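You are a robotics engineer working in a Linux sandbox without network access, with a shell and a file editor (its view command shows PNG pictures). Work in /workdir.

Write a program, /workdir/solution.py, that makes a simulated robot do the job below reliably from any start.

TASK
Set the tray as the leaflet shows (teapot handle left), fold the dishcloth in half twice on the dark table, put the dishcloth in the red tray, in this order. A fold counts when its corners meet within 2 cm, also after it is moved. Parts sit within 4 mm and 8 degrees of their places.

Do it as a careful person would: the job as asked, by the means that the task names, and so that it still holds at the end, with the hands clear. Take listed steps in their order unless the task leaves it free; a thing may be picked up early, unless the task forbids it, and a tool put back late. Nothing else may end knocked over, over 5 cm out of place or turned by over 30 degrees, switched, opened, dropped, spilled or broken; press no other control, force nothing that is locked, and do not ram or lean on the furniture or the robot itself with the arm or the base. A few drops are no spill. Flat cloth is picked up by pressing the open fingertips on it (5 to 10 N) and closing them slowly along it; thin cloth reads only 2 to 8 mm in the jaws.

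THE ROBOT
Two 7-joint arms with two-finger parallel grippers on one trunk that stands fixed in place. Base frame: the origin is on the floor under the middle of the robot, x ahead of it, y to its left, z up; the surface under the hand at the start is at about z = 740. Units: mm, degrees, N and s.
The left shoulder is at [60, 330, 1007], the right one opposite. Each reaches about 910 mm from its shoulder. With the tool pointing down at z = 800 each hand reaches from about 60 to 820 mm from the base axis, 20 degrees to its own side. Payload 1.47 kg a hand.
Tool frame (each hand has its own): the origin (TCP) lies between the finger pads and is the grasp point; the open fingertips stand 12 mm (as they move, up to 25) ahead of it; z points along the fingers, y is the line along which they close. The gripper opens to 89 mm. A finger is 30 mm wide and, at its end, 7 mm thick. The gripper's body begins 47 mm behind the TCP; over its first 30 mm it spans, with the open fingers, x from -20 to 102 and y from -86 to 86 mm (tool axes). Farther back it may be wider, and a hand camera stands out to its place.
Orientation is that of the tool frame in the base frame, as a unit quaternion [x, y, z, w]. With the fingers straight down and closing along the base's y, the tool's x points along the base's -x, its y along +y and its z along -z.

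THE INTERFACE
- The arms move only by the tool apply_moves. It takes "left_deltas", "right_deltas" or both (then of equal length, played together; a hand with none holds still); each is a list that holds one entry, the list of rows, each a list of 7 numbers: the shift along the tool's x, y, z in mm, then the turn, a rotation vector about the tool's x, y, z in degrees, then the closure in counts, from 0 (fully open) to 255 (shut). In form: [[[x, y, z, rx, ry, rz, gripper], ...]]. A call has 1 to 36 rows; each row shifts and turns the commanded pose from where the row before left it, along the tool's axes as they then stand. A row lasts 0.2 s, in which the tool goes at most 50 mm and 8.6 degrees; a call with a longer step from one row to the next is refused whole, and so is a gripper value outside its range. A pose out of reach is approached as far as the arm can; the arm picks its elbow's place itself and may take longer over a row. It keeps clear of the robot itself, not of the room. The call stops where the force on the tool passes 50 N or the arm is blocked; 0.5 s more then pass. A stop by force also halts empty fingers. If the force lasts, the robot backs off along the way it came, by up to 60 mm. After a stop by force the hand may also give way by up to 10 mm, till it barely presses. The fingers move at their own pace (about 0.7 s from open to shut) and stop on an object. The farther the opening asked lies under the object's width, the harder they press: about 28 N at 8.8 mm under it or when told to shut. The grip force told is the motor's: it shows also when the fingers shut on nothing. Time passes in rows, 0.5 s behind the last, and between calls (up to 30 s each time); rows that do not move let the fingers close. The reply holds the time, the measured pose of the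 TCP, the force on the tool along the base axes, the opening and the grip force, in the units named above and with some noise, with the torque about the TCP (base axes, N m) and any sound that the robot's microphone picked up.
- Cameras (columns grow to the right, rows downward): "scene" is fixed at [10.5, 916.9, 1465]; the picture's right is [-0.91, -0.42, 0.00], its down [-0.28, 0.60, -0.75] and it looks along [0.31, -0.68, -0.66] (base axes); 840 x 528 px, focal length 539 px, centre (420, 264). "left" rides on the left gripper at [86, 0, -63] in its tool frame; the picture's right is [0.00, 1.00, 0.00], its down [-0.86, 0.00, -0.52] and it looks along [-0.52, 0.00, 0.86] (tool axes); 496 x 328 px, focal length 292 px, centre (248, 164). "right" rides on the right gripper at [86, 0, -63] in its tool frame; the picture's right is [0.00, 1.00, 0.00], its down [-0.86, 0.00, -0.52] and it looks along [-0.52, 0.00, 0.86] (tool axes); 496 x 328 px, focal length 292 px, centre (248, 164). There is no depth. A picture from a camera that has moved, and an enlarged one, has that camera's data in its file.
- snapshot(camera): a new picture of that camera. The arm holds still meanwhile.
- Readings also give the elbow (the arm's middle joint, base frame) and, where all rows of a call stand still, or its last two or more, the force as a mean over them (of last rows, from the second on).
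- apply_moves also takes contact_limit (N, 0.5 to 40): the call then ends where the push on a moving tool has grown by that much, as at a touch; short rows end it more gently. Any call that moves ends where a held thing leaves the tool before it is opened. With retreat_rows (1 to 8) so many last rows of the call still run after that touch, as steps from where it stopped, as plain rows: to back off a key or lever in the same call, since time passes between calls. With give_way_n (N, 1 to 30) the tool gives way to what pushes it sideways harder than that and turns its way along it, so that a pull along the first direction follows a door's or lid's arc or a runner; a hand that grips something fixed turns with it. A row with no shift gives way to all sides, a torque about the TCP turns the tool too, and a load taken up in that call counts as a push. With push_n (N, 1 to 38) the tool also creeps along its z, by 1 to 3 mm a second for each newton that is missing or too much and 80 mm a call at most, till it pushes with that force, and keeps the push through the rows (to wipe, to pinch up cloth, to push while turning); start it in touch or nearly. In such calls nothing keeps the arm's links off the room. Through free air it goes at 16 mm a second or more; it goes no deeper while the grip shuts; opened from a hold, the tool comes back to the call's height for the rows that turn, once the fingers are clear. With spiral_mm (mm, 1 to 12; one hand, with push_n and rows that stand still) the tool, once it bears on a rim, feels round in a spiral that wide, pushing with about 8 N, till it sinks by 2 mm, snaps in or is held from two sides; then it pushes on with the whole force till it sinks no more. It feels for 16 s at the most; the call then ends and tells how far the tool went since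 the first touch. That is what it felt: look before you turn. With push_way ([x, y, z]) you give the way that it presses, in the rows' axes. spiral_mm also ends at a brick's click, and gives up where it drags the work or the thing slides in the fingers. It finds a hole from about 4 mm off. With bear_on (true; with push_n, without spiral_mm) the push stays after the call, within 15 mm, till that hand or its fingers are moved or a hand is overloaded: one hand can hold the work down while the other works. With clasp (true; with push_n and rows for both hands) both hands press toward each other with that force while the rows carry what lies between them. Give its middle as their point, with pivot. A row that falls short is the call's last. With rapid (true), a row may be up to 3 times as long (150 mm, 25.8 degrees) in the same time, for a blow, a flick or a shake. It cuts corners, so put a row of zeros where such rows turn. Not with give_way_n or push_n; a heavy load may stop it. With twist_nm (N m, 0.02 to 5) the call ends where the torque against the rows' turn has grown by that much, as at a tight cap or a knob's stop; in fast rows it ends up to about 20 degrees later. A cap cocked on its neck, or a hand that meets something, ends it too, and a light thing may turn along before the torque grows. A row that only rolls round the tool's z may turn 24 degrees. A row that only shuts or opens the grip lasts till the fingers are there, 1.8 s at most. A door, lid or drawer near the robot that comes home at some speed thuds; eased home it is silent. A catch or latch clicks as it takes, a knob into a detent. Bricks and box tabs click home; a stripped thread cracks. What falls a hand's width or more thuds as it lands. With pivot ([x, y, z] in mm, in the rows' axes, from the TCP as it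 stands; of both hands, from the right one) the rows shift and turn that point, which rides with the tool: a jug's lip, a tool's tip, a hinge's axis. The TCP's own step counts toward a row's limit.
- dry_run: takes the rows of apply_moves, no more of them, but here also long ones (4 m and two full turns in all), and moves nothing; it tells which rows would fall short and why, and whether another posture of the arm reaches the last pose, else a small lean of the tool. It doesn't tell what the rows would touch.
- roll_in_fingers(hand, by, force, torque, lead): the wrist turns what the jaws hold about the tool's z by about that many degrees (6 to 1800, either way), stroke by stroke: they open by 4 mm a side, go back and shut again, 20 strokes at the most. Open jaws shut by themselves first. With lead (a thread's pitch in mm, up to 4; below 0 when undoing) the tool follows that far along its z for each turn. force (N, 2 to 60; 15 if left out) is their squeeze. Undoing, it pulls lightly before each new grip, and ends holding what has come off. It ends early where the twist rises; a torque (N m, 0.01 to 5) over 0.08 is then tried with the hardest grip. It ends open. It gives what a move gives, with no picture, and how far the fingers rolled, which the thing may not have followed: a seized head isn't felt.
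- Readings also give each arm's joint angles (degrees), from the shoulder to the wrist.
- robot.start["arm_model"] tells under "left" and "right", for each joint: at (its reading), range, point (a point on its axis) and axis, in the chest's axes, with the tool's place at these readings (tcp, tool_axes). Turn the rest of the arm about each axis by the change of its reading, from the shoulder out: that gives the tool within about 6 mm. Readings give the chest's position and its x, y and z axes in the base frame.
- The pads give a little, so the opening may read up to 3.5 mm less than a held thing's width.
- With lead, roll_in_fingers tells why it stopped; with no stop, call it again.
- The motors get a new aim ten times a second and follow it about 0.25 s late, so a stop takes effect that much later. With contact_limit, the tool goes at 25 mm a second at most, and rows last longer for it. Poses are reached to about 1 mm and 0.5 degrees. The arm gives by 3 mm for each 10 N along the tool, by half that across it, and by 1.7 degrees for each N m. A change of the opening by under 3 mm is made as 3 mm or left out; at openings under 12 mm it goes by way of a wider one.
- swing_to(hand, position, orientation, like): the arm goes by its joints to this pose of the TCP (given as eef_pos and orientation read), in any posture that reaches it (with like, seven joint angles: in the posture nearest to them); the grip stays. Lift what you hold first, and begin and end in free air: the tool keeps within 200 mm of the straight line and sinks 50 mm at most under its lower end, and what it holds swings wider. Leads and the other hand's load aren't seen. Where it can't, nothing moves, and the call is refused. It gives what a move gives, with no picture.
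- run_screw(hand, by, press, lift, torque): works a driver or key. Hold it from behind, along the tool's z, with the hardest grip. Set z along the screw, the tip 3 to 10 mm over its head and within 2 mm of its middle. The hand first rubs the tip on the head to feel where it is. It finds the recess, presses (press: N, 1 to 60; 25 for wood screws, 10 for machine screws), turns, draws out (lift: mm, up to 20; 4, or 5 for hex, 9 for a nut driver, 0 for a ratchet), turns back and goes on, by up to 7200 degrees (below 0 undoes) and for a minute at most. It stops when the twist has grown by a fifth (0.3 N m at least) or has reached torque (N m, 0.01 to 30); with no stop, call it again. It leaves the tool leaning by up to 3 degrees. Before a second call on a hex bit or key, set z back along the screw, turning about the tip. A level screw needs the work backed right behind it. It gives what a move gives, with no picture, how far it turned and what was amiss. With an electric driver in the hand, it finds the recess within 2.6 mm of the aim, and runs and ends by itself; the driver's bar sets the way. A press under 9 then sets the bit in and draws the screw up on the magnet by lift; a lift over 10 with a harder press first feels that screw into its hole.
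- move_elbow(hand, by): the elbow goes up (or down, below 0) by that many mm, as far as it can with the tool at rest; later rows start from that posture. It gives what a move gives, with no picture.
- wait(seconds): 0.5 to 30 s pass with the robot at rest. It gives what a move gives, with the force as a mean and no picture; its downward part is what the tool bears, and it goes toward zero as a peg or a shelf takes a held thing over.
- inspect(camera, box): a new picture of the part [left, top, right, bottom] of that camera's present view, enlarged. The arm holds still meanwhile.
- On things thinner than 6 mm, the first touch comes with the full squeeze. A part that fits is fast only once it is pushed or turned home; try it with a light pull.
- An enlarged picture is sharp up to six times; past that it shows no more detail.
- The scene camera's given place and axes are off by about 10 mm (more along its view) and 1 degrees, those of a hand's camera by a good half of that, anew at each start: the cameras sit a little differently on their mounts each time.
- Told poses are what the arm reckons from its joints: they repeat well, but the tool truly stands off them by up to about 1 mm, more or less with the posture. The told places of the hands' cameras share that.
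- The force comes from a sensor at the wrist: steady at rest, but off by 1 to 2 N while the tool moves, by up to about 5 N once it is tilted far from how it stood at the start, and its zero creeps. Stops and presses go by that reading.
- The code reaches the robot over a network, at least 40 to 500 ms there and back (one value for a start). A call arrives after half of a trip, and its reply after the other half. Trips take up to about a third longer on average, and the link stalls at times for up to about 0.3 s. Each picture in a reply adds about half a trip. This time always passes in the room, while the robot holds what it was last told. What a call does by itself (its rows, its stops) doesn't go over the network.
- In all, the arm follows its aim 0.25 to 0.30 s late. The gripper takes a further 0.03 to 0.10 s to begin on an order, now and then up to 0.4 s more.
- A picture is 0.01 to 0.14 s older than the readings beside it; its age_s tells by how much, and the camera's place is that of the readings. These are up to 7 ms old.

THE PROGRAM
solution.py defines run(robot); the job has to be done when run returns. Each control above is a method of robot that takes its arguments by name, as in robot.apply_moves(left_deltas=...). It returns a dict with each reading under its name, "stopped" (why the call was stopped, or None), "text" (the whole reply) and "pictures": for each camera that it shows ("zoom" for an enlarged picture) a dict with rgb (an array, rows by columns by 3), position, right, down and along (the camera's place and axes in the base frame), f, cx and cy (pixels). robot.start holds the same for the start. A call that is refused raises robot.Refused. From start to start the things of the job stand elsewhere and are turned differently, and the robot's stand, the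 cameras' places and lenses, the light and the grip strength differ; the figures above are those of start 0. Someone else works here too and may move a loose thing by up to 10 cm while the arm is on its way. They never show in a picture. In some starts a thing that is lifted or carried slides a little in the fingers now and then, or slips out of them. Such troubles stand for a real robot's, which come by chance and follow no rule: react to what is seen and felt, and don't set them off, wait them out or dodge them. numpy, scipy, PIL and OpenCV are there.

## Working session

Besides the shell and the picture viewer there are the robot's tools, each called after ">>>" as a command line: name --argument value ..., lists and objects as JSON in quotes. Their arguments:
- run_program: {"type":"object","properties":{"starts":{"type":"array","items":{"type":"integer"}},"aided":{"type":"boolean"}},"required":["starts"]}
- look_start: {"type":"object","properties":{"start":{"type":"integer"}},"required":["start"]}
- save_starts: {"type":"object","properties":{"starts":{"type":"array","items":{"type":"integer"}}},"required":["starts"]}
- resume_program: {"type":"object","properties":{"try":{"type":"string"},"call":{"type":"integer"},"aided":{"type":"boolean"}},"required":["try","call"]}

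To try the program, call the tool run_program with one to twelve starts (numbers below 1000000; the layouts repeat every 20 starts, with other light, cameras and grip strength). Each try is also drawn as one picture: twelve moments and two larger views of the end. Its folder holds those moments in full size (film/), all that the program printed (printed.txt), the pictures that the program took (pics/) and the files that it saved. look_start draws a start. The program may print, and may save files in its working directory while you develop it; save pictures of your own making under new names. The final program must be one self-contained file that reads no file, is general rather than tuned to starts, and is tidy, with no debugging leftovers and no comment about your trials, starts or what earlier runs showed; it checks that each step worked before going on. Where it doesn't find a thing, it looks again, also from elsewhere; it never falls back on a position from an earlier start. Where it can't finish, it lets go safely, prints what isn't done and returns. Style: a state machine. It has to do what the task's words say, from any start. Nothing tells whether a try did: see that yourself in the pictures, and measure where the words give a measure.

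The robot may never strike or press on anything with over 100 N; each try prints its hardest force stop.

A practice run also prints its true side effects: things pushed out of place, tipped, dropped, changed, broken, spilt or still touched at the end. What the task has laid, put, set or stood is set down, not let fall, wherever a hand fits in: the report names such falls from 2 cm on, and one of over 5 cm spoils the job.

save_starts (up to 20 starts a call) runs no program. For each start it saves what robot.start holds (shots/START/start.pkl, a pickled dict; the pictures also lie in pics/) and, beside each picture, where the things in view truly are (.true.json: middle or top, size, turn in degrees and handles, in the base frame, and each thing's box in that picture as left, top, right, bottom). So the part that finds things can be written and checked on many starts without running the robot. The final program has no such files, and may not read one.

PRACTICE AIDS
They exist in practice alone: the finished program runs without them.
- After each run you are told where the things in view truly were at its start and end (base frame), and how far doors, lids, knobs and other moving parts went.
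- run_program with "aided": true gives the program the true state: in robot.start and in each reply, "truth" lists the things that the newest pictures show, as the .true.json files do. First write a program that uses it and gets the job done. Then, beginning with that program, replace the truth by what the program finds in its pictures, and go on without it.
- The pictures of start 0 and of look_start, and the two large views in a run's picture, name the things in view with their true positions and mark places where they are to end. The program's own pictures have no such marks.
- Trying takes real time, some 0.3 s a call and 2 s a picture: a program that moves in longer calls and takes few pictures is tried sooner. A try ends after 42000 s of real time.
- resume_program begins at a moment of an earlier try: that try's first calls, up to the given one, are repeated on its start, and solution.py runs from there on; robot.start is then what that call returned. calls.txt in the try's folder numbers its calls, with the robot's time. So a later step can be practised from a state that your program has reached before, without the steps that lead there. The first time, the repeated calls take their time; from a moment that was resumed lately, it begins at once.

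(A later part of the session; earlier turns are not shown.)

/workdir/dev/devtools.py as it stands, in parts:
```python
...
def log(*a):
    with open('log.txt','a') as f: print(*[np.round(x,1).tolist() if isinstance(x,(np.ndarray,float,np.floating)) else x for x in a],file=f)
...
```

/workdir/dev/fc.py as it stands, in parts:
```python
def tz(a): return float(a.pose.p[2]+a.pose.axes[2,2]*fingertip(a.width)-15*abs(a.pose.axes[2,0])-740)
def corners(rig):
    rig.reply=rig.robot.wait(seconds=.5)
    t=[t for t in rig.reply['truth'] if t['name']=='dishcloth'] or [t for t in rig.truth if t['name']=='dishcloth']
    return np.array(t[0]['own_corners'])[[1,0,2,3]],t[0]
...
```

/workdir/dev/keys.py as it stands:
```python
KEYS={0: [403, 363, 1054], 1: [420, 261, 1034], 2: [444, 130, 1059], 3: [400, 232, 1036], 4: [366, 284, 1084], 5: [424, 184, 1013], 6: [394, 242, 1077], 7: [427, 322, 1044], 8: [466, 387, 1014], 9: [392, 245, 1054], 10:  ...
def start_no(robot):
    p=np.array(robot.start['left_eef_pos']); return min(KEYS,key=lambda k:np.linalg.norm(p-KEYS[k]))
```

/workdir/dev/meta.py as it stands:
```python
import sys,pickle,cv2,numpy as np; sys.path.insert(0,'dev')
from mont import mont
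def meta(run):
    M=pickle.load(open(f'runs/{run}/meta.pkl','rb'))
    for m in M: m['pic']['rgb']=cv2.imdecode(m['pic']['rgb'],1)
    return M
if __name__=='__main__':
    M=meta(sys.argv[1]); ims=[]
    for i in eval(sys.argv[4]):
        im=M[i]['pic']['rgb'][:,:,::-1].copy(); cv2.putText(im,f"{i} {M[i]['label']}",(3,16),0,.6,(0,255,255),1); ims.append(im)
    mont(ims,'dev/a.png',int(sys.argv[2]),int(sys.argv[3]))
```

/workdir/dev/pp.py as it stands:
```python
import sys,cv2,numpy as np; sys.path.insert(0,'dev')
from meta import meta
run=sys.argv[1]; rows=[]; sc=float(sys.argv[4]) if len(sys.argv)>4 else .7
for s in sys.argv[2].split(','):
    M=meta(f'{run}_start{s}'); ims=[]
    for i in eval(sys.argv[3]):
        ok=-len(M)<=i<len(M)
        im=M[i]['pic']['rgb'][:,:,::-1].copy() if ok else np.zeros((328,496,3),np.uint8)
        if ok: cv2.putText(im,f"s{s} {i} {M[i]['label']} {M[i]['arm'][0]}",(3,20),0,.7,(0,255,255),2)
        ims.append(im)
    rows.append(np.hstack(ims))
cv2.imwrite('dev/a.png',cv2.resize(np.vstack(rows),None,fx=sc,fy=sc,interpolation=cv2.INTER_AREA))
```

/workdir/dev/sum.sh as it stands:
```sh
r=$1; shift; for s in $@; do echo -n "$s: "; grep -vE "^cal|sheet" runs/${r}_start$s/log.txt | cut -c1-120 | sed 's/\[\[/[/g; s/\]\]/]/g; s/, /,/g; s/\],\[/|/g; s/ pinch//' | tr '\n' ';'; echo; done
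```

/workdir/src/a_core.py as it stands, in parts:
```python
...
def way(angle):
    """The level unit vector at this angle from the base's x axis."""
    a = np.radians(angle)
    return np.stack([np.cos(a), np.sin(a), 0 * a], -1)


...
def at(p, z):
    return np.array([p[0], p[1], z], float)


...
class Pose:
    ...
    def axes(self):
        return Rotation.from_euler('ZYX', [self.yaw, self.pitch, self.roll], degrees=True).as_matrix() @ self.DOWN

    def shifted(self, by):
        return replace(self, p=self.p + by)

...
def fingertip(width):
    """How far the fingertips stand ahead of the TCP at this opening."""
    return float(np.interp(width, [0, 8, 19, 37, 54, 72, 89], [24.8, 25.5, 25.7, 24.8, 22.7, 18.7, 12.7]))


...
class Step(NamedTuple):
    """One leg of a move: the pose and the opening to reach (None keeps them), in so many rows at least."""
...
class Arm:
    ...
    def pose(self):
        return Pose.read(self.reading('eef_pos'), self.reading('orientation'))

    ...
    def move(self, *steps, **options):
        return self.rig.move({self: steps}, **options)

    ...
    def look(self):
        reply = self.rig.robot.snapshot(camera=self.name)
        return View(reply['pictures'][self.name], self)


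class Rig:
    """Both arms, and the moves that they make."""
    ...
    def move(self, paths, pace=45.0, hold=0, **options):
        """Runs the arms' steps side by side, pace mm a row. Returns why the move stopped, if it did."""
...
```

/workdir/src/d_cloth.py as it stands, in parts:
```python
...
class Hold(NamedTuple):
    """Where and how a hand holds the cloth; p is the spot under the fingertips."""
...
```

>>> run_program --starts '[10,15,12,8,0,9]' --aided true

```text
start 10: the program ran to its end; ended at 137 s after 60 calls; force stops 0; side effects: none; picture: runs/028_start10/film.png
truly, at the start (base frame, mm): clay teapot middle [274.0, 381.0, 772.0], turned -10.0 degrees; tea strainer middle [231.0, 251.0, 758.0], turned 99.0 degrees; teapot lid middle [244.0, 170.0, 756.0], turned 87.0 degrees; green tea caddy middle [549.0, 506.0, 775.0], turned -78.0 degrees; caddy lid middle [341.0, 224.0, 750.0], turned 95.0 degrees; tasting cup middle [314.0, 514.0, 765.0], turned -79.0 degrees; tasting cup middle [650.0, 605.0, 765.0], turned -61.0 degrees; tasting cup middle [459.0, 543.0, 765.0], turned 46.0 degrees; tasting cup middle [344.0, 623.0, 765.0], turned 60.0 degrees; dishcloth middle [428.0, -33.0, 741.0], its own corners [[243.0, 98.0, 741.0], [261.0, -175.0, 741.0], [604.0, -158.0, 741.0], [586.0, 115.0, 742.0]], 100% lying open; dark table top [530.0, 100.0, 740.0], turned -90.0 degrees; towel basket top [400.0, -300.0, 745.0], turned -90.0 degrees; bamboo tea tray middle [485.0, 325.0, 748.0], turned -90.0 degrees; tea tray leaflet middle [721.0, 326.0, 873.0], turned -96.0 degrees; red tray middle [400.0, -300.0, 755.0], turned -90.0 degrees
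truly, at the end (base frame, mm): clay teapot middle [274.0, 381.0, 772.0], turned -10.0 degrees; tea strainer middle [231.0, 251.0, 758.0], turned 99.0 degrees; teapot lid middle [244.0, 170.0, 756.0], turned 87.0 degrees; green tea caddy middle [549.0, 506.0, 775.0], turned -78.0 degrees; caddy lid middle [341.0, 224.0, 750.0], turned 95.0 degrees; tasting cup middle [314.0, 514.0, 765.0], turned -79.0 degrees; tasting cup middle [650.0, 605.0, 765.0], turned -61.0 degrees; tasting cup middle [459.0, 543.0, 765.0], turned 46.0 degrees; tasting cup middle [344.0, 623.0, 765.0], turned 60.0 degrees; dishcloth middle [378.0, 63.0, 745.0], its own corners [[457.0, 135.0, 741.0], [460.0, 108.0, 754.0], [455.0, 133.0, 750.0], [457.0, 132.0, 744.0]], 28% lying open; dark table top [530.0, 100.0, 740.0], turned -90.0 degrees; towel basket top [400.0, -300.0, 745.0], turned -90.0 degrees; bamboo tea tray middle [485.0, 325.0, 748.0], turned -90.0 degrees; tea tray leaflet middle [721.0, 326.0, 873.0], turned -96.0 degrees; red tray middle [400.0, -300.0, 755.0], turned -90.0 degrees

start 15: the program ran to its end; ended at 144 s after 71 calls; force stops 0; side effects: none; picture: runs/028_start15/film.png
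truly, at the start (base frame, mm): clay teapot middle [361.0, 380.0, 772.0], turned 1.0 degrees; tea strainer middle [326.0, 255.0, 758.0], turned 90.0 degrees; teapot lid middle [287.0, 166.0, 756.0], turned 92.0 degrees; green tea caddy middle [311.0, 520.0, 775.0], turned 139.0 degrees; caddy lid middle [401.0, 169.0, 750.0], turned 104.0 degrees; tasting cup middle [461.0, 614.0, 765.0], turned -47.0 degrees; tasting cup middle [621.0, 515.0, 765.0], turned 72.0 degrees; tasting cup middle [395.0, 517.0, 765.0], turned 165.0 degrees; tasting cup middle [562.0, 624.0, 765.0], turned 100.0 degrees; dishcloth middle [487.0, -35.0, 741.0], its own corners [[323.0, 120.0, 741.0], [302.0, -152.0, 741.0], [644.0, -184.0, 741.0], [664.0, 89.0, 742.0]], 100% lying open; dark table top [580.0, 100.0, 740.0], turned -90.0 degrees; towel basket top [450.0, -300.0, 745.0], turned -90.0 degrees; bamboo tea tray middle [535.0, 325.0, 748.0], turned -90.0 degrees; red tray middle [450.0, -300.0, 755.0], turned -90.0 degrees; tea tray leaflet middle [782.0, 252.0, 873.0], turned -87.0 degrees
truly, at the end (base frame, mm): clay teapot middle [361.0, 380.0, 772.0], turned 1.0 degrees; tea strainer middle [326.0, 255.0, 758.0], turned 90.0 degrees; teapot lid middle [287.0, 166.0, 756.0], turned 92.0 degrees; green tea caddy middle [311.0, 520.0, 775.0], turned 139.0 degrees; caddy lid middle [401.0, 169.0, 750.0], turned 104.0 degrees; tasting cup middle [461.0, 614.0, 765.0], turned -47.0 degrees; tasting cup middle [621.0, 515.0, 765.0], turned 72.0 degrees; tasting cup middle [395.0, 517.0, 765.0], turned 165.0 degrees; tasting cup middle [562.0, 624.0, 765.0], turned 100.0 degrees; dishcloth middle [401.0, 49.0, 746.0], its own corners [[481.0, 112.0, 741.0], [482.0, 100.0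, 749.0], [480.0, 120.0, 741.0], [480.0, 109.0, 744.0]], 28% lying open; dark table top [580.0, 100.0, 740.0], turned -90.0 degrees; bamboo tea tray middle [535.0, 325.0, 748.0], turned -90.0 degrees; tea tray leaflet middle [782.0, 252.0, 873.0], turned -87.0 degrees; red tray middle [450.0, -300.0, 755.0], turned -90.0 degrees

start 12: the program ran to its end; ended at 137 s after 60 calls; force stops 0; side effects: none; picture: runs/028_start12/film.png
truly, at the start (base frame, mm): clay teapot middle [309.0, 373.0, 772.0], turned -1.0 degrees; tea strainer middle [246.0, 188.0, 758.0], turned 69.0 degrees; teapot lid middle [267.0, 101.0, 756.0], turned 89.0 degrees; green tea caddy middle [342.0, 191.0, 775.0], turned 100.0 degrees; caddy lid middle [350.0, 109.0, 750.0], turned 85.0 degrees; tasting cup middle [265.0, 505.0, 765.0], turned 41.0 degrees; tasting cup middle [435.0, 468.0, 765.0], turned 103.0 degrees; tasting cup middle [454.0, 573.0, 765.0], turned -117.0 degrees; tasting cup middle [639.0, 484.0, 765.0], turned 52.0 degrees; dishcloth middle [370.0, -80.0, 741.0], its own corners [[199.0, 68.0, 741.0], [191.0, -205.0, 741.0], [533.0, -221.0, 741.0], [541.0, 53.0, 742.0]], 100% lying open; dark table top [530.0, 50.0, 740.0], turned -90.0 degrees; towel basket top [400.0, -350.0, 745.0], turned -90.0 degrees; bamboo tea tray middle [485.0, 275.0, 748.0], turned -90.0 degrees; tea tray leaflet middle [752.0, 202.0, 873.0], turned -87.0 degrees
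truly, at the end (base frame, mm): clay teapot middle [309.0, 373.0, 772.0], turned -1.0 degrees; tea strainer middle [246.0, 188.0, 758.0], turned 69.0 degrees; teapot lid middle [267.0, 101.0, 756.0], turned 89.0 degrees; green tea caddy middle [342.0, 191.0, 775.0], turned 100.0 degrees; caddy lid middle [361.0, 144.0, 750.0], turned 93.0 degrees; tasting cup middle [265.0, 505.0, 765.0], turned 41.0 degrees; tasting cup middle [435.0, 468.0, 765.0], turned 103.0 degrees; tasting cup middle [454.0, 573.0, 765.0], turned -117.0 degrees; tasting cup middle [639.0, 484.0, 765.0], turned 52.0 degrees; dishcloth middle [385.0, 65.0, 750.0], its own corners [[483.0, 102.0, 741.0], [459.0, 105.0, 756.0], [479.0, 99.0, 754.0], [482.0, 99.0, 743.0]], 23% lying open; dark table top [530.0, 50.0, 740.0], turned -90.0 degrees; bamboo tea tray middle [485.0, 275.0, 748.0], turned -90.0 degrees; tea tray leaflet middle [752.0, 202.0, 873.0], turned -87.0 degrees; red tray middle [400.0, -350.0, 755.0], turned -90.0 degrees

start 8: the program ran to its end; ended at 201 s after 82 calls; force stops 0; side effects: none; picture: runs/028_start8/film.png
truly, at the start (base frame, mm): clay teapot middle [324.0, 327.0, 772.0], turned -3.0 degrees; tea strainer middle [302.0, 192.0, 758.0], turned 75.0 degrees; teapot lid middle [299.0, 106.0, 756.0], turned 96.0 degrees; green tea caddy middle [401.0, 210.0, 775.0], turned 91.0 degrees; caddy lid middle [417.0, 93.0, 750.0], turned -84.0 degrees; tasting cup middle [323.0, 465.0, 765.0], turned 72.0 degrees; tasting cup middle [492.0, 542.0, 765.0], turned -27.0 degrees; tasting cup middle [629.0, 555.0, 765.0], turned 134.0 degrees; tasting cup middle [429.0, 456.0, 765.0], turned -8.0 degrees; dishcloth middle [425.0,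 -88.0, 741.0], its own corners [[251.0, 57.0, 741.0], [248.0, -217.0, 741.0], [591.0, -227.0, 741.0], [594.0, 47.0, 742.0]], 100% lying open; dark table top [580.0, 50.0, 740.0], turned -90.0 degrees; towel basket top [450.0, -350.0, 745.0], turned -90.0 degrees; bamboo tea tray middle [535.0, 275.0, 748.0], turned -90.0 degrees; tea tray leaflet middle [762.0, 263.0, 873.0], turned -84.0 degrees; red tray middle [450.0, -350.0, 755.0], turned -90.0 degrees
truly, at the end (base frame, mm): clay teapot middle [324.0, 327.0, 772.0], turned -3.0 degrees; teapot lid middle [299.0, 106.0, 756.0], turned 96.0 degrees; green tea caddy middle [401.0, 210.0, 775.0], turned 91.0 degrees; caddy lid middle [417.0, 95.0, 750.0], turned -83.0 degrees; tasting cup middle [323.0, 465.0, 765.0], turned 72.0 degrees; tasting cup middle [492.0, 542.0, 765.0], turned -27.0 degrees; tasting cup middle [629.0, 555.0, 765.0], turned 134.0 degrees; tasting cup middle [429.0, 456.0, 765.0], turned -8.0 degrees; dishcloth middle [391.0, 9.0, 746.0], its own corners [[472.0, 80.0, 741.0], [378.0, -44.0, 761.0], [481.0, 71.0, 750.0], [474.0, 67.0, 743.0]], 28% lying open; dark table top [580.0, 50.0, 740.0], turned -90.0 degrees; bamboo tea tray middle [535.0, 275.0, 748.0], turned -90.0 degrees; tea tray leaflet middle [762.0, 263.0, 873.0], turned -84.0 degrees; red tray middle [450.0, -350.0, 755.0], turned -90.0 degrees

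start 0: the program ran to its end; ended at 129 s after 60 calls; force stops 0; side effects: none; picture: runs/028_start0/film.png
truly, at the start (base frame, mm): clay teapot middle [306.0, 307.0, 772.0], turned 4.0 degrees; tea strainer middle [249.0, 138.0, 758.0], turned 90.0 degrees; teapot lid middle [247.0, 55.0, 756.0], turned 78.0 degrees; green tea caddy middle [328.0, 168.0, 775.0], turned 87.0 degrees; caddy lid middle [338.0, 66.0, 750.0], turned 70.0 degrees; tasting cup middle [541.0, 437.0, 765.0], turned 134.0 degrees; tasting cup middle [255.0, 472.0, 765.0], turned -59.0 degrees; tasting cup middle [371.0, 447.0, 765.0], turned 74.0 degrees; tasting cup middle [432.0, 537.0, 765.0], turned -119.0 degrees; dishcloth middle [378.0, -133.0, 741.0], its own corners [[205.0, 13.0, 741.0], [200.0, -261.0, 741.0], [543.0, -273.0, 741.0], [548.0, 1.0, 742.0]], 100% lying open; dark table top [530.0, 0.0, 740.0], turned -90.0 degrees; towel basket top [400.0, -400.0, 745.0], turned -90.0 degrees; bamboo tea tray middle [485.0, 225.0, 748.0], turned -90.0 degrees; tea tray leaflet middle [755.0, 148.0, 873.0], turned -90.0 degrees; red tray middle [400.0, -400.0, 755.0], turned -90.0 degrees
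truly, at the end (base frame, mm): clay teapot middle [306.0, 307.0, 772.0], turned 4.0 degrees; tea strainer middle [249.0, 138.0, 758.0], turned 90.0 degrees; teapot lid middle [247.0, 55.0, 756.0], turned 78.0 degrees; green tea caddy middle [328.0, 168.0, 775.0], turned 87.0 degrees; caddy lid middle [342.0, 73.0, 750.0], turned 69.0 degrees; tasting cup middle [541.0, 437.0, 765.0], turned 134.0 degrees; tasting cup middle [255.0, 472.0, 765.0], turned -59.0 degrees; tasting cup middle [371.0, 447.0, 765.0], turned 74.0 degrees; tasting cup middle [432.0, 537.0, 765.0], turned -119.0 degrees; dishcloth middle [384.0, -29.0, 745.0], its own corners [[464.0, 28.0, 741.0], [463.0, 24.0, 752.0], [467.0, 41.0, 749.0], [464.0, 27.0, 743.0]], 29% lying open; dark table top [530.0, 0.0, 740.0], turned -90.0 degrees; bamboo tea tray middle [485.0, 225.0, 748.0], turned -90.0 degrees; tea tray leaflet middle [755.0, 148.0, 873.0], turned -90.0 degrees; red tray middle [400.0, -400.0, 755.0], turned -90.0 degrees

start 9: the program ran to its end; ended at 134 s after 60 calls; force stops 0; side effects: none; picture: runs/028_start9/film.png
truly, at the start (base frame, mm): clay teapot middle [340.0, 283.0, 772.0], turned -3.0 degrees; tea strainer middle [321.0, 150.0, 758.0], turned 110.0 degrees; teapot lid middle [314.0, 62.0, 756.0], turned 93.0 degrees; green tea caddy middle [405.0, 152.0, 775.0], turned 87.0 degrees; caddy lid middle [400.0, 66.0, 750.0], turned 94.0 degrees; tasting cup middle [390.0, 400.0, 765.0], turned 94.0 degrees; tasting cup middle [598.0, 442.0, 765.0], turned -101.0 degrees; tasting cup middle [514.0, 423.0, 765.0], turned -13.0 degrees; tasting cup middle [469.0, 545.0, 765.0], turned -31.0 degrees; dishcloth middle [436.0, -135.0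, 741.0], its own corners [[254.0, 0.0, 741.0], [266.0, -273.0, 741.0], [609.0, -264.0, 741.0], [597.0, 9.0, 742.0]], 100% lying open; dark table top [580.0, 0.0, 740.0], turned -90.0 degrees; towel basket top [450.0, -400.0, 745.0], turned -90.0 degrees; bamboo tea tray middle [535.0, 225.0, 748.0], turned -90.0 degrees
truly, at the end (base frame, mm): clay teapot middle [340.0, 283.0, 772.0], turned -3.0 degrees; tea strainer middle [321.0, 150.0, 758.0], turned 110.0 degrees; teapot lid middle [312.0, 65.0, 756.0], turned 95.0 degrees; green tea caddy middle [405.0, 152.0, 775.0], turned 87.0 degrees; caddy lid middle [421.0, 104.0, 750.0], turned 97.0 degrees; tasting cup middle [390.0, 400.0, 765.0], turned 94.0 degrees; tasting cup middle [598.0, 442.0, 765.0], turned -101.0 degrees; tasting cup middle [514.0, 423.0, 765.0], turned -13.0 degrees; tasting cup middle [469.0, 545.0, 765.0], turned -31.0 degrees; dishcloth middle [410.0, 25.0, 751.0], its own corners [[505.0, 56.0, 741.0], [495.0, 43.0, 755.0], [505.0, 53.0, 754.0], [508.0, 52.0, 743.0]], 24% lying open; dark table top [580.0, 0.0, 740.0], turned -90.0 degrees; bamboo tea tray middle [535.0, 225.0, 748.0], turned -90.0 degrees; tea tray leaflet middle [794.0, 179.0, 873.0], turned -96.0 degrees; red tray middle [450.0, -400.0, 755.0], turned -90.0 degrees
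```

```bash
cd /workdir; sh dev/sum.sh 028 10 15 12 8 0 9 | cut -c1-1400; python3 dev/pp.py 028 10,15,12,8,0,9 "(-5,-4,-3,-2,-1)" .62
```

```text
10: PAR (56,-5,2.5,7,[(75,4,0),(75,4,0),(70,6,0)]);fold1 e1 [-6,0|0,2] e2 [1,-274|7,-272] max 274 h 18; z [0.3,1.4] [0.6,2.4] bal [0.0,0.3] w [12.6,4.1];lifted e1 [-9,1|0,2] e2 [-11,-223|-2,-222] max 225 h 44; w 11.8 4.1;down e1 [-9,0|-1,2] e2 [-8,-57|0,-55] max 61 h 39;open e1 [-13,-25|-1,2] e2 [-11,-29|1,-2] max 36 h 38; z [7.8,4.7] [5.1,4.5] bal [10.7,-1.6] w [88.4,88.8];swept e1 [-4,-23|0,2] e2 [-4,-24|0,1] max 28 h 24; z [3.5,4.6] [2.0,4.4] bal [2.1,1.8] w [89.2,88.8];swept e1 [2,-21|-1,2] e2 [2,-22|-1,1] max 25 h 23; z [2.2,4.7] [-0.2,4.1] bal [-0.5,-1.0] w [90.3,88.8];swept e1 [5,-25|0,3] e2 [3,-27|-2,1] max 30 h 23;
15: PAR (56,-5,4,7,[(75,6,-2),(75,6,-2),(70,6,0)]);fold1 e1 [-7,0|2,1] e2 [-2,-274|7,-273] max 274 h 18; z [1.9,1.8] [2.9,1.2] bal [-0.5,1.2] w [7.2,14.1];lifted e1 [-6,0|2,1] e2 [0,-230|8,-229] max 230 h 35; w 4.4 13.7;undone e1 [-4,22|2,2] e2 [8,-243|14,-263] max 265 h 18; z [0.9,1.7] [0.8,2.5] bal [0.9,0.7] w [5.1,4.0];lifted e1 [-1,-11|2,2] e2 [-6,-231|-3,-218] max 231 h 42; w 5.1 3.6;down e1 [-1,-14|2,2] e2 [-6,-59|-3,-43] max 59 h 37;open e1 [0,-33|1,2] e2 [-1,-28|0,7] max 33 h 28; z [2.4,4.0] [3.4,4.8] bal [0.4,-2.6] w [89.1,88.7];swept e1 [2,-23|2,3] e2 [0,-15|0,11] max 24 h 27; z [2.3,3.8] [3.3,4.8] bal [0.8,-0.6] w [88.7,88.7];swept e1 [2,-21|2,2] e2 [0,-12|0,11] max 22 h 27; z [2.4,3.9] [1.0,2.8] bal [-1.3,0.0] w [88.7,88.7];swept e1 [2,-20|1,3] e2 [1,-12|0,11] max 21 h 25;
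12: PAR (68,-5,2.5,7,[(85,3,0),(85,3,0),(75,6,1)]);fold1 e1 [-8,2|0,2] e2 [-1,-274|7,-274] max 276 h 18; z [-0.4,1.0] [0.5,1.7] bal [-0.1,0.6] w [8.8,4.0];lifted e1 [-9,0|0,2] e2 [-9,-217|0,-215] max 218 h 45; w 7.6 3.6;down e1 [-9,0|0,4] e2 [-10,-64|-1,-60] max 68 h 42;open e1 [-12,-26|0,4] e2 [-15,-36|-3,-6] max 43 h 40; z [3.7,4.6] [2.3,3.8] bal [15.1,5.6] w [89.3,88.7];swept e1 [-5,-25|0,4] e2 [-9,-29|-4,0] max 33 h 22; z [3.2,4.4] [-0.3,4.7] bal [-20.0,2.7] w [89.3,88.7];swept e1 [-13,-18|0,4] e2 [-16,-22|-3,0] max 30 h 24; z [0.7,3.5] [-1.4,1.8] bal [2.2,2.8] w [89.6,89.6];swept e1 [-20,6|1,3] e2 [-24,3|-3,0] max 28 h 48;
8: PAR (56,-5,2.5,7,[(75,7,0),(75,7,0),(65,4,0)]);fold1 e1 [10,11|-2,11] e2 [-6,-273|-18,-273] max 284 h 18; z [-0.1,0.8] [-0.2,1.7] bal [0.7,0.2] w [5.2,5.7];lifted e1 [-18,-34|-2,11] e2 [-14,-269|2,-224] max 269 h 39; w 2.9 2.3;undone e1 [-9,-16|-2,11] e2 [-7,-270|0,-243] max 270 h 27; z [-0.6,0.8] [0.1,1.8] bal [0.4,0.5] w [3.6,2.3];lifted e1 [-17,-12|-1,12] e2 [-22,-243|-6,-219] max 244 h 38; w 3.6 2.3;undone e1 [-9,-2|-1,12] e2 [-14,-265|-6,-251] max 265 h 30; z [0.0,0.8] [-0.2,1.7] bal [-0.0,0.5] w [4.7,2.3];lifted e1 [-19,-11|0,11] e2 [-27,-239|-8,-217] max 241 h 35; w 3.9 2.3;down e1 [-81,-109|0,11] e2 [-85,-148|-4,-28] max 171 h 37;open e1 [-87,-134|0,12] e2 [-92,-145|-5,1] max 172 h 34; z [2.0,2.6] [-0.3,0.2] bal [1.9,-0.7] w [90.0,90.0];STOP 168.0 stopped in row 5 (left hand): the held thing left the tool; the commanded pose is now the measured one [('lef;swept e1 [-103,-113|0,13] e2 [-98,-123|5,3] max 159 h 35; z [1.4,2.9] [-0.6,1.9] bal [2.4,-0.8] w [90.5,89.2];STOP 183.3 stopped in row 5 (left hand): the held thing left the tool; the commanded pose is now the measured one [('lef;swept e1 [-104,-108|-1,14] e2 [-98,-118|5,4] max 155 h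 36; z [2.3,3.1] [1.6,2.1] bal [4.9,4.0] w [89.2,88.9];swept e1 [-103,-115|-2,13] e2 [-94,-124|7,4] max 156 h 36;
0: PAR (44,-5,3,7,[(65,4,-1),(65,4,-1),(65,6,0)]);fold1 e1 [-8,0|0,1] e2 [2,-274|10,-273] max 274 h 18; z [0.6,1.1] [1.4,1.7] bal [-0.2,0.5] w [4.9,5.3];lifted e1 [-9,1|0,2] e2 [-4,-234|5,-233] max 235 h 35; w 2.7 3.4;down e1 [-9,1|1,3] e2 [-9,-38|1,-36] max 42 h 35;open e1 [-11,-16|1,2] e2 [-13,-9|-1,9] max 20 h 34; z [3.2,4.2] [2.6,4.8] bal [5.7,1.0] w [88.9,88.9];swept e1 [-5,-17|1,2] e2 [-7,-5|-1,14] max 17 h 27; z [3.5,4.6] [2.5,5.0] bal [9.8,4.4] w [88.9,88.9];swept e1 [-5,-16|1,2] e2 [-5,-5|1,13] max 16 h 31; z [1.7,4.2] [1.1,3.4] bal [1.7,2.0] w [89.7,88.9];swept e1 [-4,-17|0,1] e2 [-1,-4|3,14] max 17 h 24;
9: PAR (56,-5,2.5,10,[(75,4,1),(75,4,1),(60,4,0)]);fold1 e1 [-10,1|-2,2] e2 [-4,-274|4,-273] max 275 h 19; z [-0.5,0.8] [0.2,1.8] bal [0.1,0.5] w [6.8,4.3];lifted e1 [-9,1|-1,2] e2 [-8,-231|0,-230] max 232 h 33; w 2.8 4.3;down e1 [-9,1|-3,3] e2 [-9,-52|-3,-50] max 55 h 34;open e1 [-12,-22|-3,3] e2 [-15,-22|-6,3] max 34 h 37; z [10.4,3.7] [1.2,4.4] bal [-9.1,-3.2] w [89.3,89.3];swept e1 [-10,-13|-4,3] e2 [-10,-14|-4,2] max 22 h 31; z [1.8,4.0] [-1.0,4.1] bal [6.6,-4.3] w [89.6,89.3];swept e1 [-10,-11|-4,4] e2 [-9,-14|-3,1] max 21 h 43; z [1.7,3.7] [-0.5,4.0] bal [-6.4,-2.4] w [89.3,89.3];swept e1 [-10,-10|-3,4] e2 [-10,-13|-3,1] max 21 h 47;
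```

View /workdir/dev/a.png

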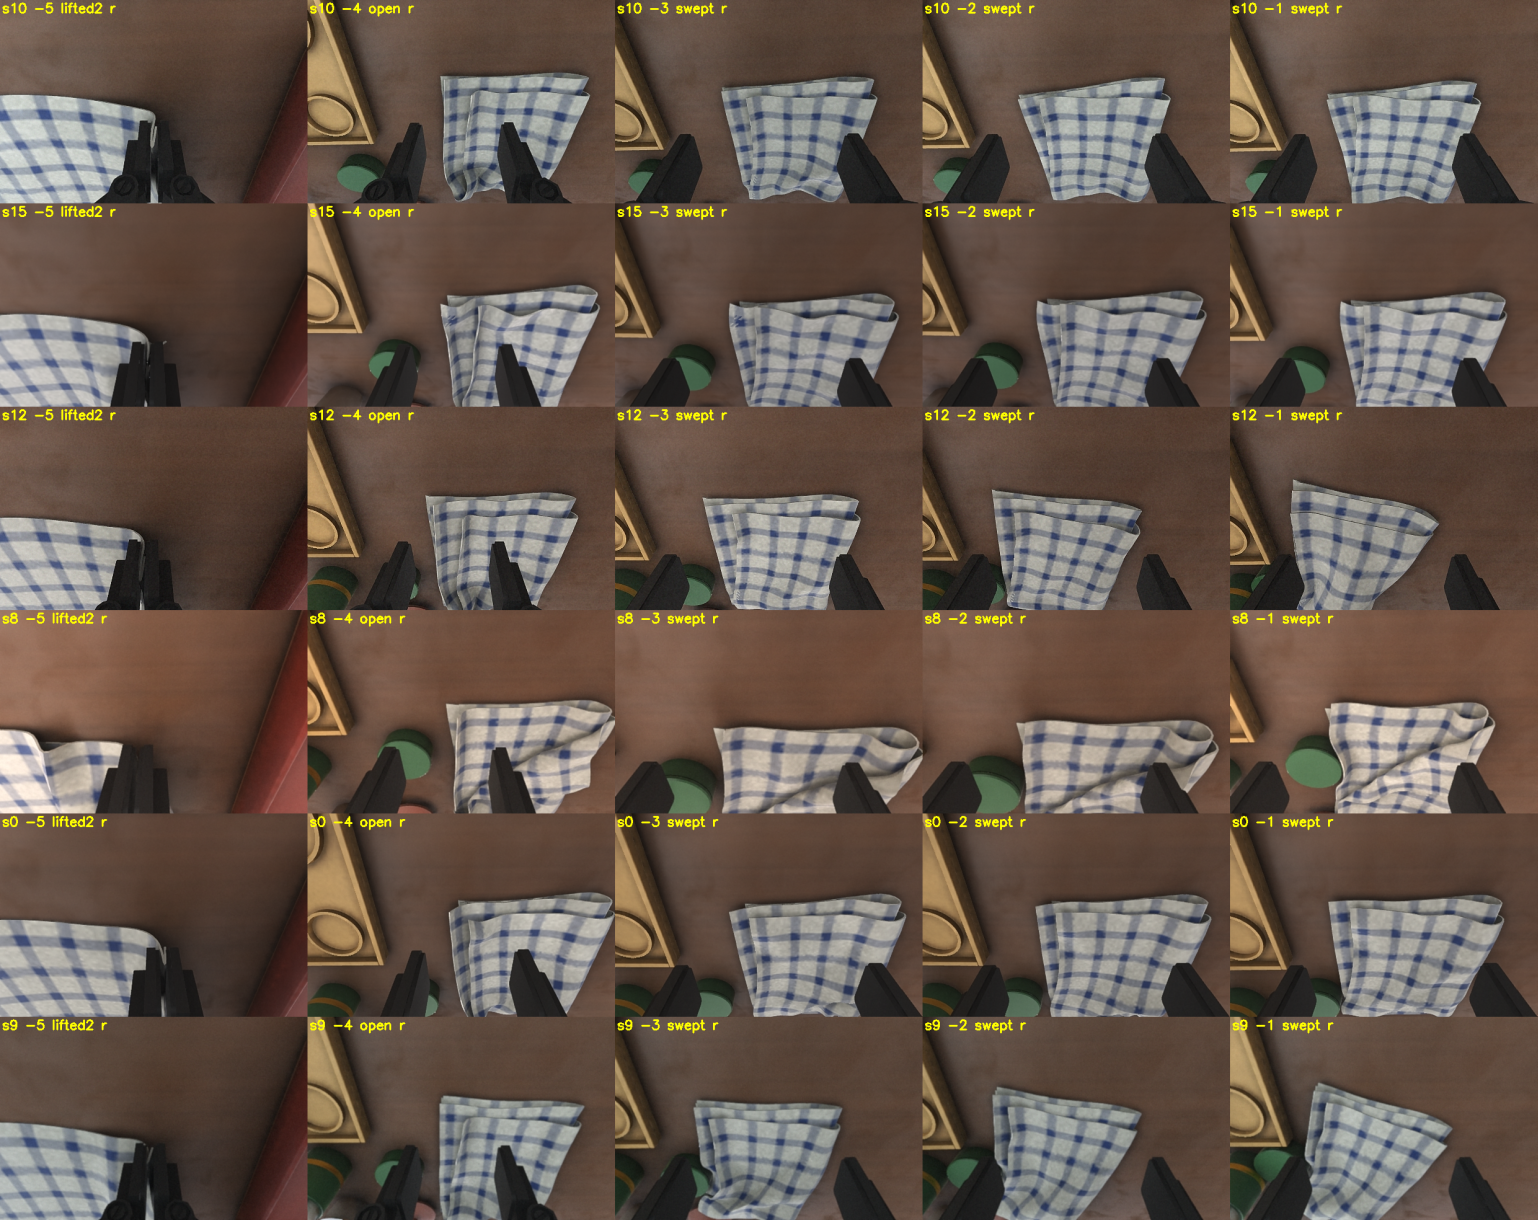

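```bash
cd /workdir; sed -n 22,40p runs/028_start10/calls.txt | cut -c1-110
cat > dev/r1.py <<'EOF'
def zoom(rig,arm,label,box=(148,120,348,252)):
    r=rig.robot.inspect(camera=arm.name,box=list(box)); im=np.asarray(r['pictures']['zoom']['rgb'],np.uint8)[:,:,::-1].copy()
    im=cv2.resize(im,(500,330),interpolation=cv2.INTER_AREA); cv2.putText(im,label,(3,20),0,.7,(0,255,255),2); ZS.append(im)
    while True:
        rows=[ZS[i:i+4]+[0*im]*(4-len(ZS[i:i+4])) for i in range(0,len(ZS),4)]; cv2.imwrite('z.png',np.vstack([np.hstack(r) for r in rows])); break
ZS=[]
def run(robot):
    rig=Rig(robot); rig.truth=[]; L,R=rig.left,rig.right; A=[L,R]; L.asked=R.asked=W=56; u=way(R.pose.yaw-90); F=7
    log([(a.pose.p,a.pose.yaw,a.pose.pitch,a.pose.roll,a.width) for a in A])
    def st(tag):
        zoom(rig,R,tag); c,t=corners(rig); log(tag,'w',L.width,R.width,'tz',tz(L),tz(R),'N,F right rel R',(c[[0,2]]-at(R.pose.p,740)).round(),'left',c[[1,3],1].round())
    rig.move({a:[Step(rows=5)] for a in A},push_n=F,bear_on=True); st('push')
    for ws in ((50,44),(38,32),(26,22),(18,14),(0,)):
        w0=R.asked
        rig.move({a:[Step(a.pose.shifted(a.pose.axes[:,2]*(fingertip(w0)-fingertip(max(w,4)))+u*(w0-max(w,4))/2),w) for w in ws] for a in A},hold=2,push_n=F,bear_on=True); st(f'w{ws[-1]}')
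    H={a:Hold(a.pose.p+a.pose.axes[:,2]*25,a.pose.yaw,a.pose.pitch) for a in A}
    rig.move({a:[H[a].pose(20)] for a in A},pace=8,hold=1); st('lift')
    rig.move({a:[H[a].pose(25,0,u*15),H[a].pose(48,0,u*45)] for a in A},pace=12,hold=1); st('carry1')
    rig.move({a:[H[a].pose(48,0,u*139),H[a].pose(25,0,u*166),H[a].pose(13,0,u*174)] for a in A},pace=12,hold=1); st('down')
    for w in (14,24,40):
        rig.move({a:[Step(H[a].pose(13,w,u*(174+(w-4)/2)),w)] for a in A},hold=2); st(f'open{w}')
EOF
cat > dev/mkr.sh <<'EOF'
cd /workdir; cat src/a_core.py src/b_things.py src/d_cloth.py dev/devtools.py dev/keys.py dev/fc.py dev/$1.py > solution.py; python3 -c "import solution"
EOF
sh dev/mkr.sh r1
```

```text
22 59.2 s wait
23 63.0 s apply_moves
24 66.8 s apply_moves
25 67.0 s snapshot
26 69.8 s apply_moves
27 73.6 s apply_moves
28 76.0 s apply_moves
29 77.7 s apply_moves
30 79.5 s apply_moves
31 83.0 s apply_moves
32 84.5 s apply_moves
33 84.8 s snapshot
34 86.1 s wait
35 91.1 s apply_moves
36 92.3 s wait
37 95.1 s apply_moves
38 95.3 s snapshot
39 96.7 s wait
40 98.7 s apply_moves
```

>>> resume_program --try "runs/028_start10" --call 29 --aided true

```text
start 10: the program ran to its end; ended at 118 s after 36 calls; force stops 0; side effects: tasting towel is still touched; picture: runs/029_start10/film.png
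truly, at the start (base frame, mm): clay teapot middle [274.0, 381.0, 772.0], turned -10.0 degrees; tea strainer middle [231.0, 251.0, 758.0], turned 99.0 degrees; teapot lid middle [244.0, 170.0, 756.0], turned 87.0 degrees; green tea caddy middle [549.0, 506.0, 775.0], turned -78.0 degrees; caddy lid middle [341.0, 224.0, 750.0], turned 95.0 degrees; tasting cup middle [314.0, 514.0, 765.0], turned -79.0 degrees; tasting cup middle [650.0, 605.0, 765.0], turned -61.0 degrees; tasting cup middle [459.0, 543.0, 765.0], turned 46.0 degrees; tasting cup middle [344.0, 623.0, 765.0], turned 60.0 degrees; dishcloth middle [428.0, -33.0, 741.0], its own corners [[243.0, 98.0, 741.0], [261.0, -175.0, 741.0], [604.0, -158.0, 741.0], [586.0, 115.0, 742.0]], 100% lying open; dark table top [530.0, 100.0, 740.0], turned -90.0 degrees; towel basket top [400.0, -300.0, 745.0], turned -90.0 degrees; bamboo tea tray middle [485.0, 325.0, 748.0], turned -90.0 degrees; tea tray leaflet middle [721.0, 326.0, 873.0], turned -96.0 degrees; red tray middle [400.0, -300.0, 755.0], turned -90.0 degrees
truly, at the end (base frame, mm): clay teapot middle [274.0, 381.0, 772.0], turned -10.0 degrees; tea strainer middle [231.0, 251.0, 758.0], turned 99.0 degrees; teapot lid middle [244.0, 170.0, 756.0], turned 87.0 degrees; green tea caddy middle [549.0, 506.0, 775.0], turned -78.0 degrees; caddy lid middle [341.0, 224.0, 750.0], turned 95.0 degrees; tasting cup middle [314.0, 514.0, 765.0], turned -79.0 degrees; tasting cup middle [650.0, 605.0, 765.0], turned -61.0 degrees; tasting cup middle [459.0, 543.0, 765.0], turned 46.0 degrees; tasting cup middle [344.0, 623.0, 765.0], turned 60.0 degrees; dishcloth middle [384.0, 45.0, 748.0], its own corners [[464.0, 112.0, 741.0], [465.0, 78.0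, 763.0], [476.0, 81.0, 762.0], [465.0, 109.0, 743.0]], 27% lying open; dark table top [530.0, 100.0, 740.0], turned -90.0 degrees; towel basket top [400.0, -300.0, 745.0], turned -90.0 degrees; bamboo tea tray middle [485.0, 325.0, 748.0], turned -90.0 degrees; tea tray leaflet middle [721.0, 326.0, 873.0], turned -96.0 degrees; red tray middle [400.0, -300.0, 755.0], turned -90.0 degrees
```

```bash
cd /workdir; d=$(ls -d runs/029*); cat $d/log.txt | sed 's/, /,/g' | cut -c1-200; cp $d/z.png dev/a.png
```

```text
[(array([ 323.4,-142.1, 773. ]),np.float64(-0.8165740213045211),np.float64(-12.044152268823899),np.float64(2.276260149352727),55.5),(array([ 449.6,-139.4, 770.3]),np.float64(178.97423692555589),np.flo
push w 55.9 55.9 tz 0.1 1.3 N,F right rel R [[15.0,-22.0,1.0],[20.0,-22.0,2.0]] left [111.0,110.0]
w44 w 44.4 44.8 tz 0.6 1.3 N,F right rel R [[14.0,-20.0,2.0],[20.0,-20.0,6.0]] left [110.0,108.0]
w32 w 31.4 31.4 tz 0.4 1.1 N,F right rel R [[13.0,-12.0,2.0],[19.0,-14.0,4.0]] left [108.0,106.0]
w22 w 21.5 22.6 tz 0.2 1.0 N,F right rel R [[13.0,-8.0,2.0],[19.0,-9.0,3.0]] left [107.0,106.0]
w14 w 14.1 14.1 tz 0.7 2.4 N,F right rel R [[12.0,-5.0,3.0],[18.0,-5.0,5.0]] left [109.0,107.0]
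w0 w 8.1 4.1 tz 1.3 2.3 N,F right rel R [[13.0,-0.0,3.0],[17.0,-1.0,16.0]] left [111.0,109.0]
lift w 4.4 4.1 tz 14.5 16.8 N,F right rel R [[12.0,-1.0,17.0],[17.0,-1.0,30.0]] left [112.0,109.0]
carry1 w 4.4 4.1 tz 47.1 47.8 N,F right rel R [[13.0,-1.0,49.0],[17.0,-2.0,61.0]] left [115.0,112.0]
down w 4.4 4.1 tz 14.2 13.0 N,F right rel R [[13.0,-2.0,14.0],[17.0,-2.0,26.0]] left [112.0,109.0]
open14 w 14.4 14.1 tz 12.4 12.4 N,F right rel R [[9.0,-8.0,11.0],[16.0,-6.0,24.0]] left [112.0,109.0]
open24 w 24.4 24.1 tz 12.7 12.7 N,F right rel R [[10.0,-7.0,21.0],[20.0,-6.0,22.0]] left [112.0,109.0]
open40 w 39.6 40.0 tz 13.7 13.8 N,F right rel R [[10.0,-2.0,23.0],[21.0,1.0,22.0]] left [112.0,109.0]
```

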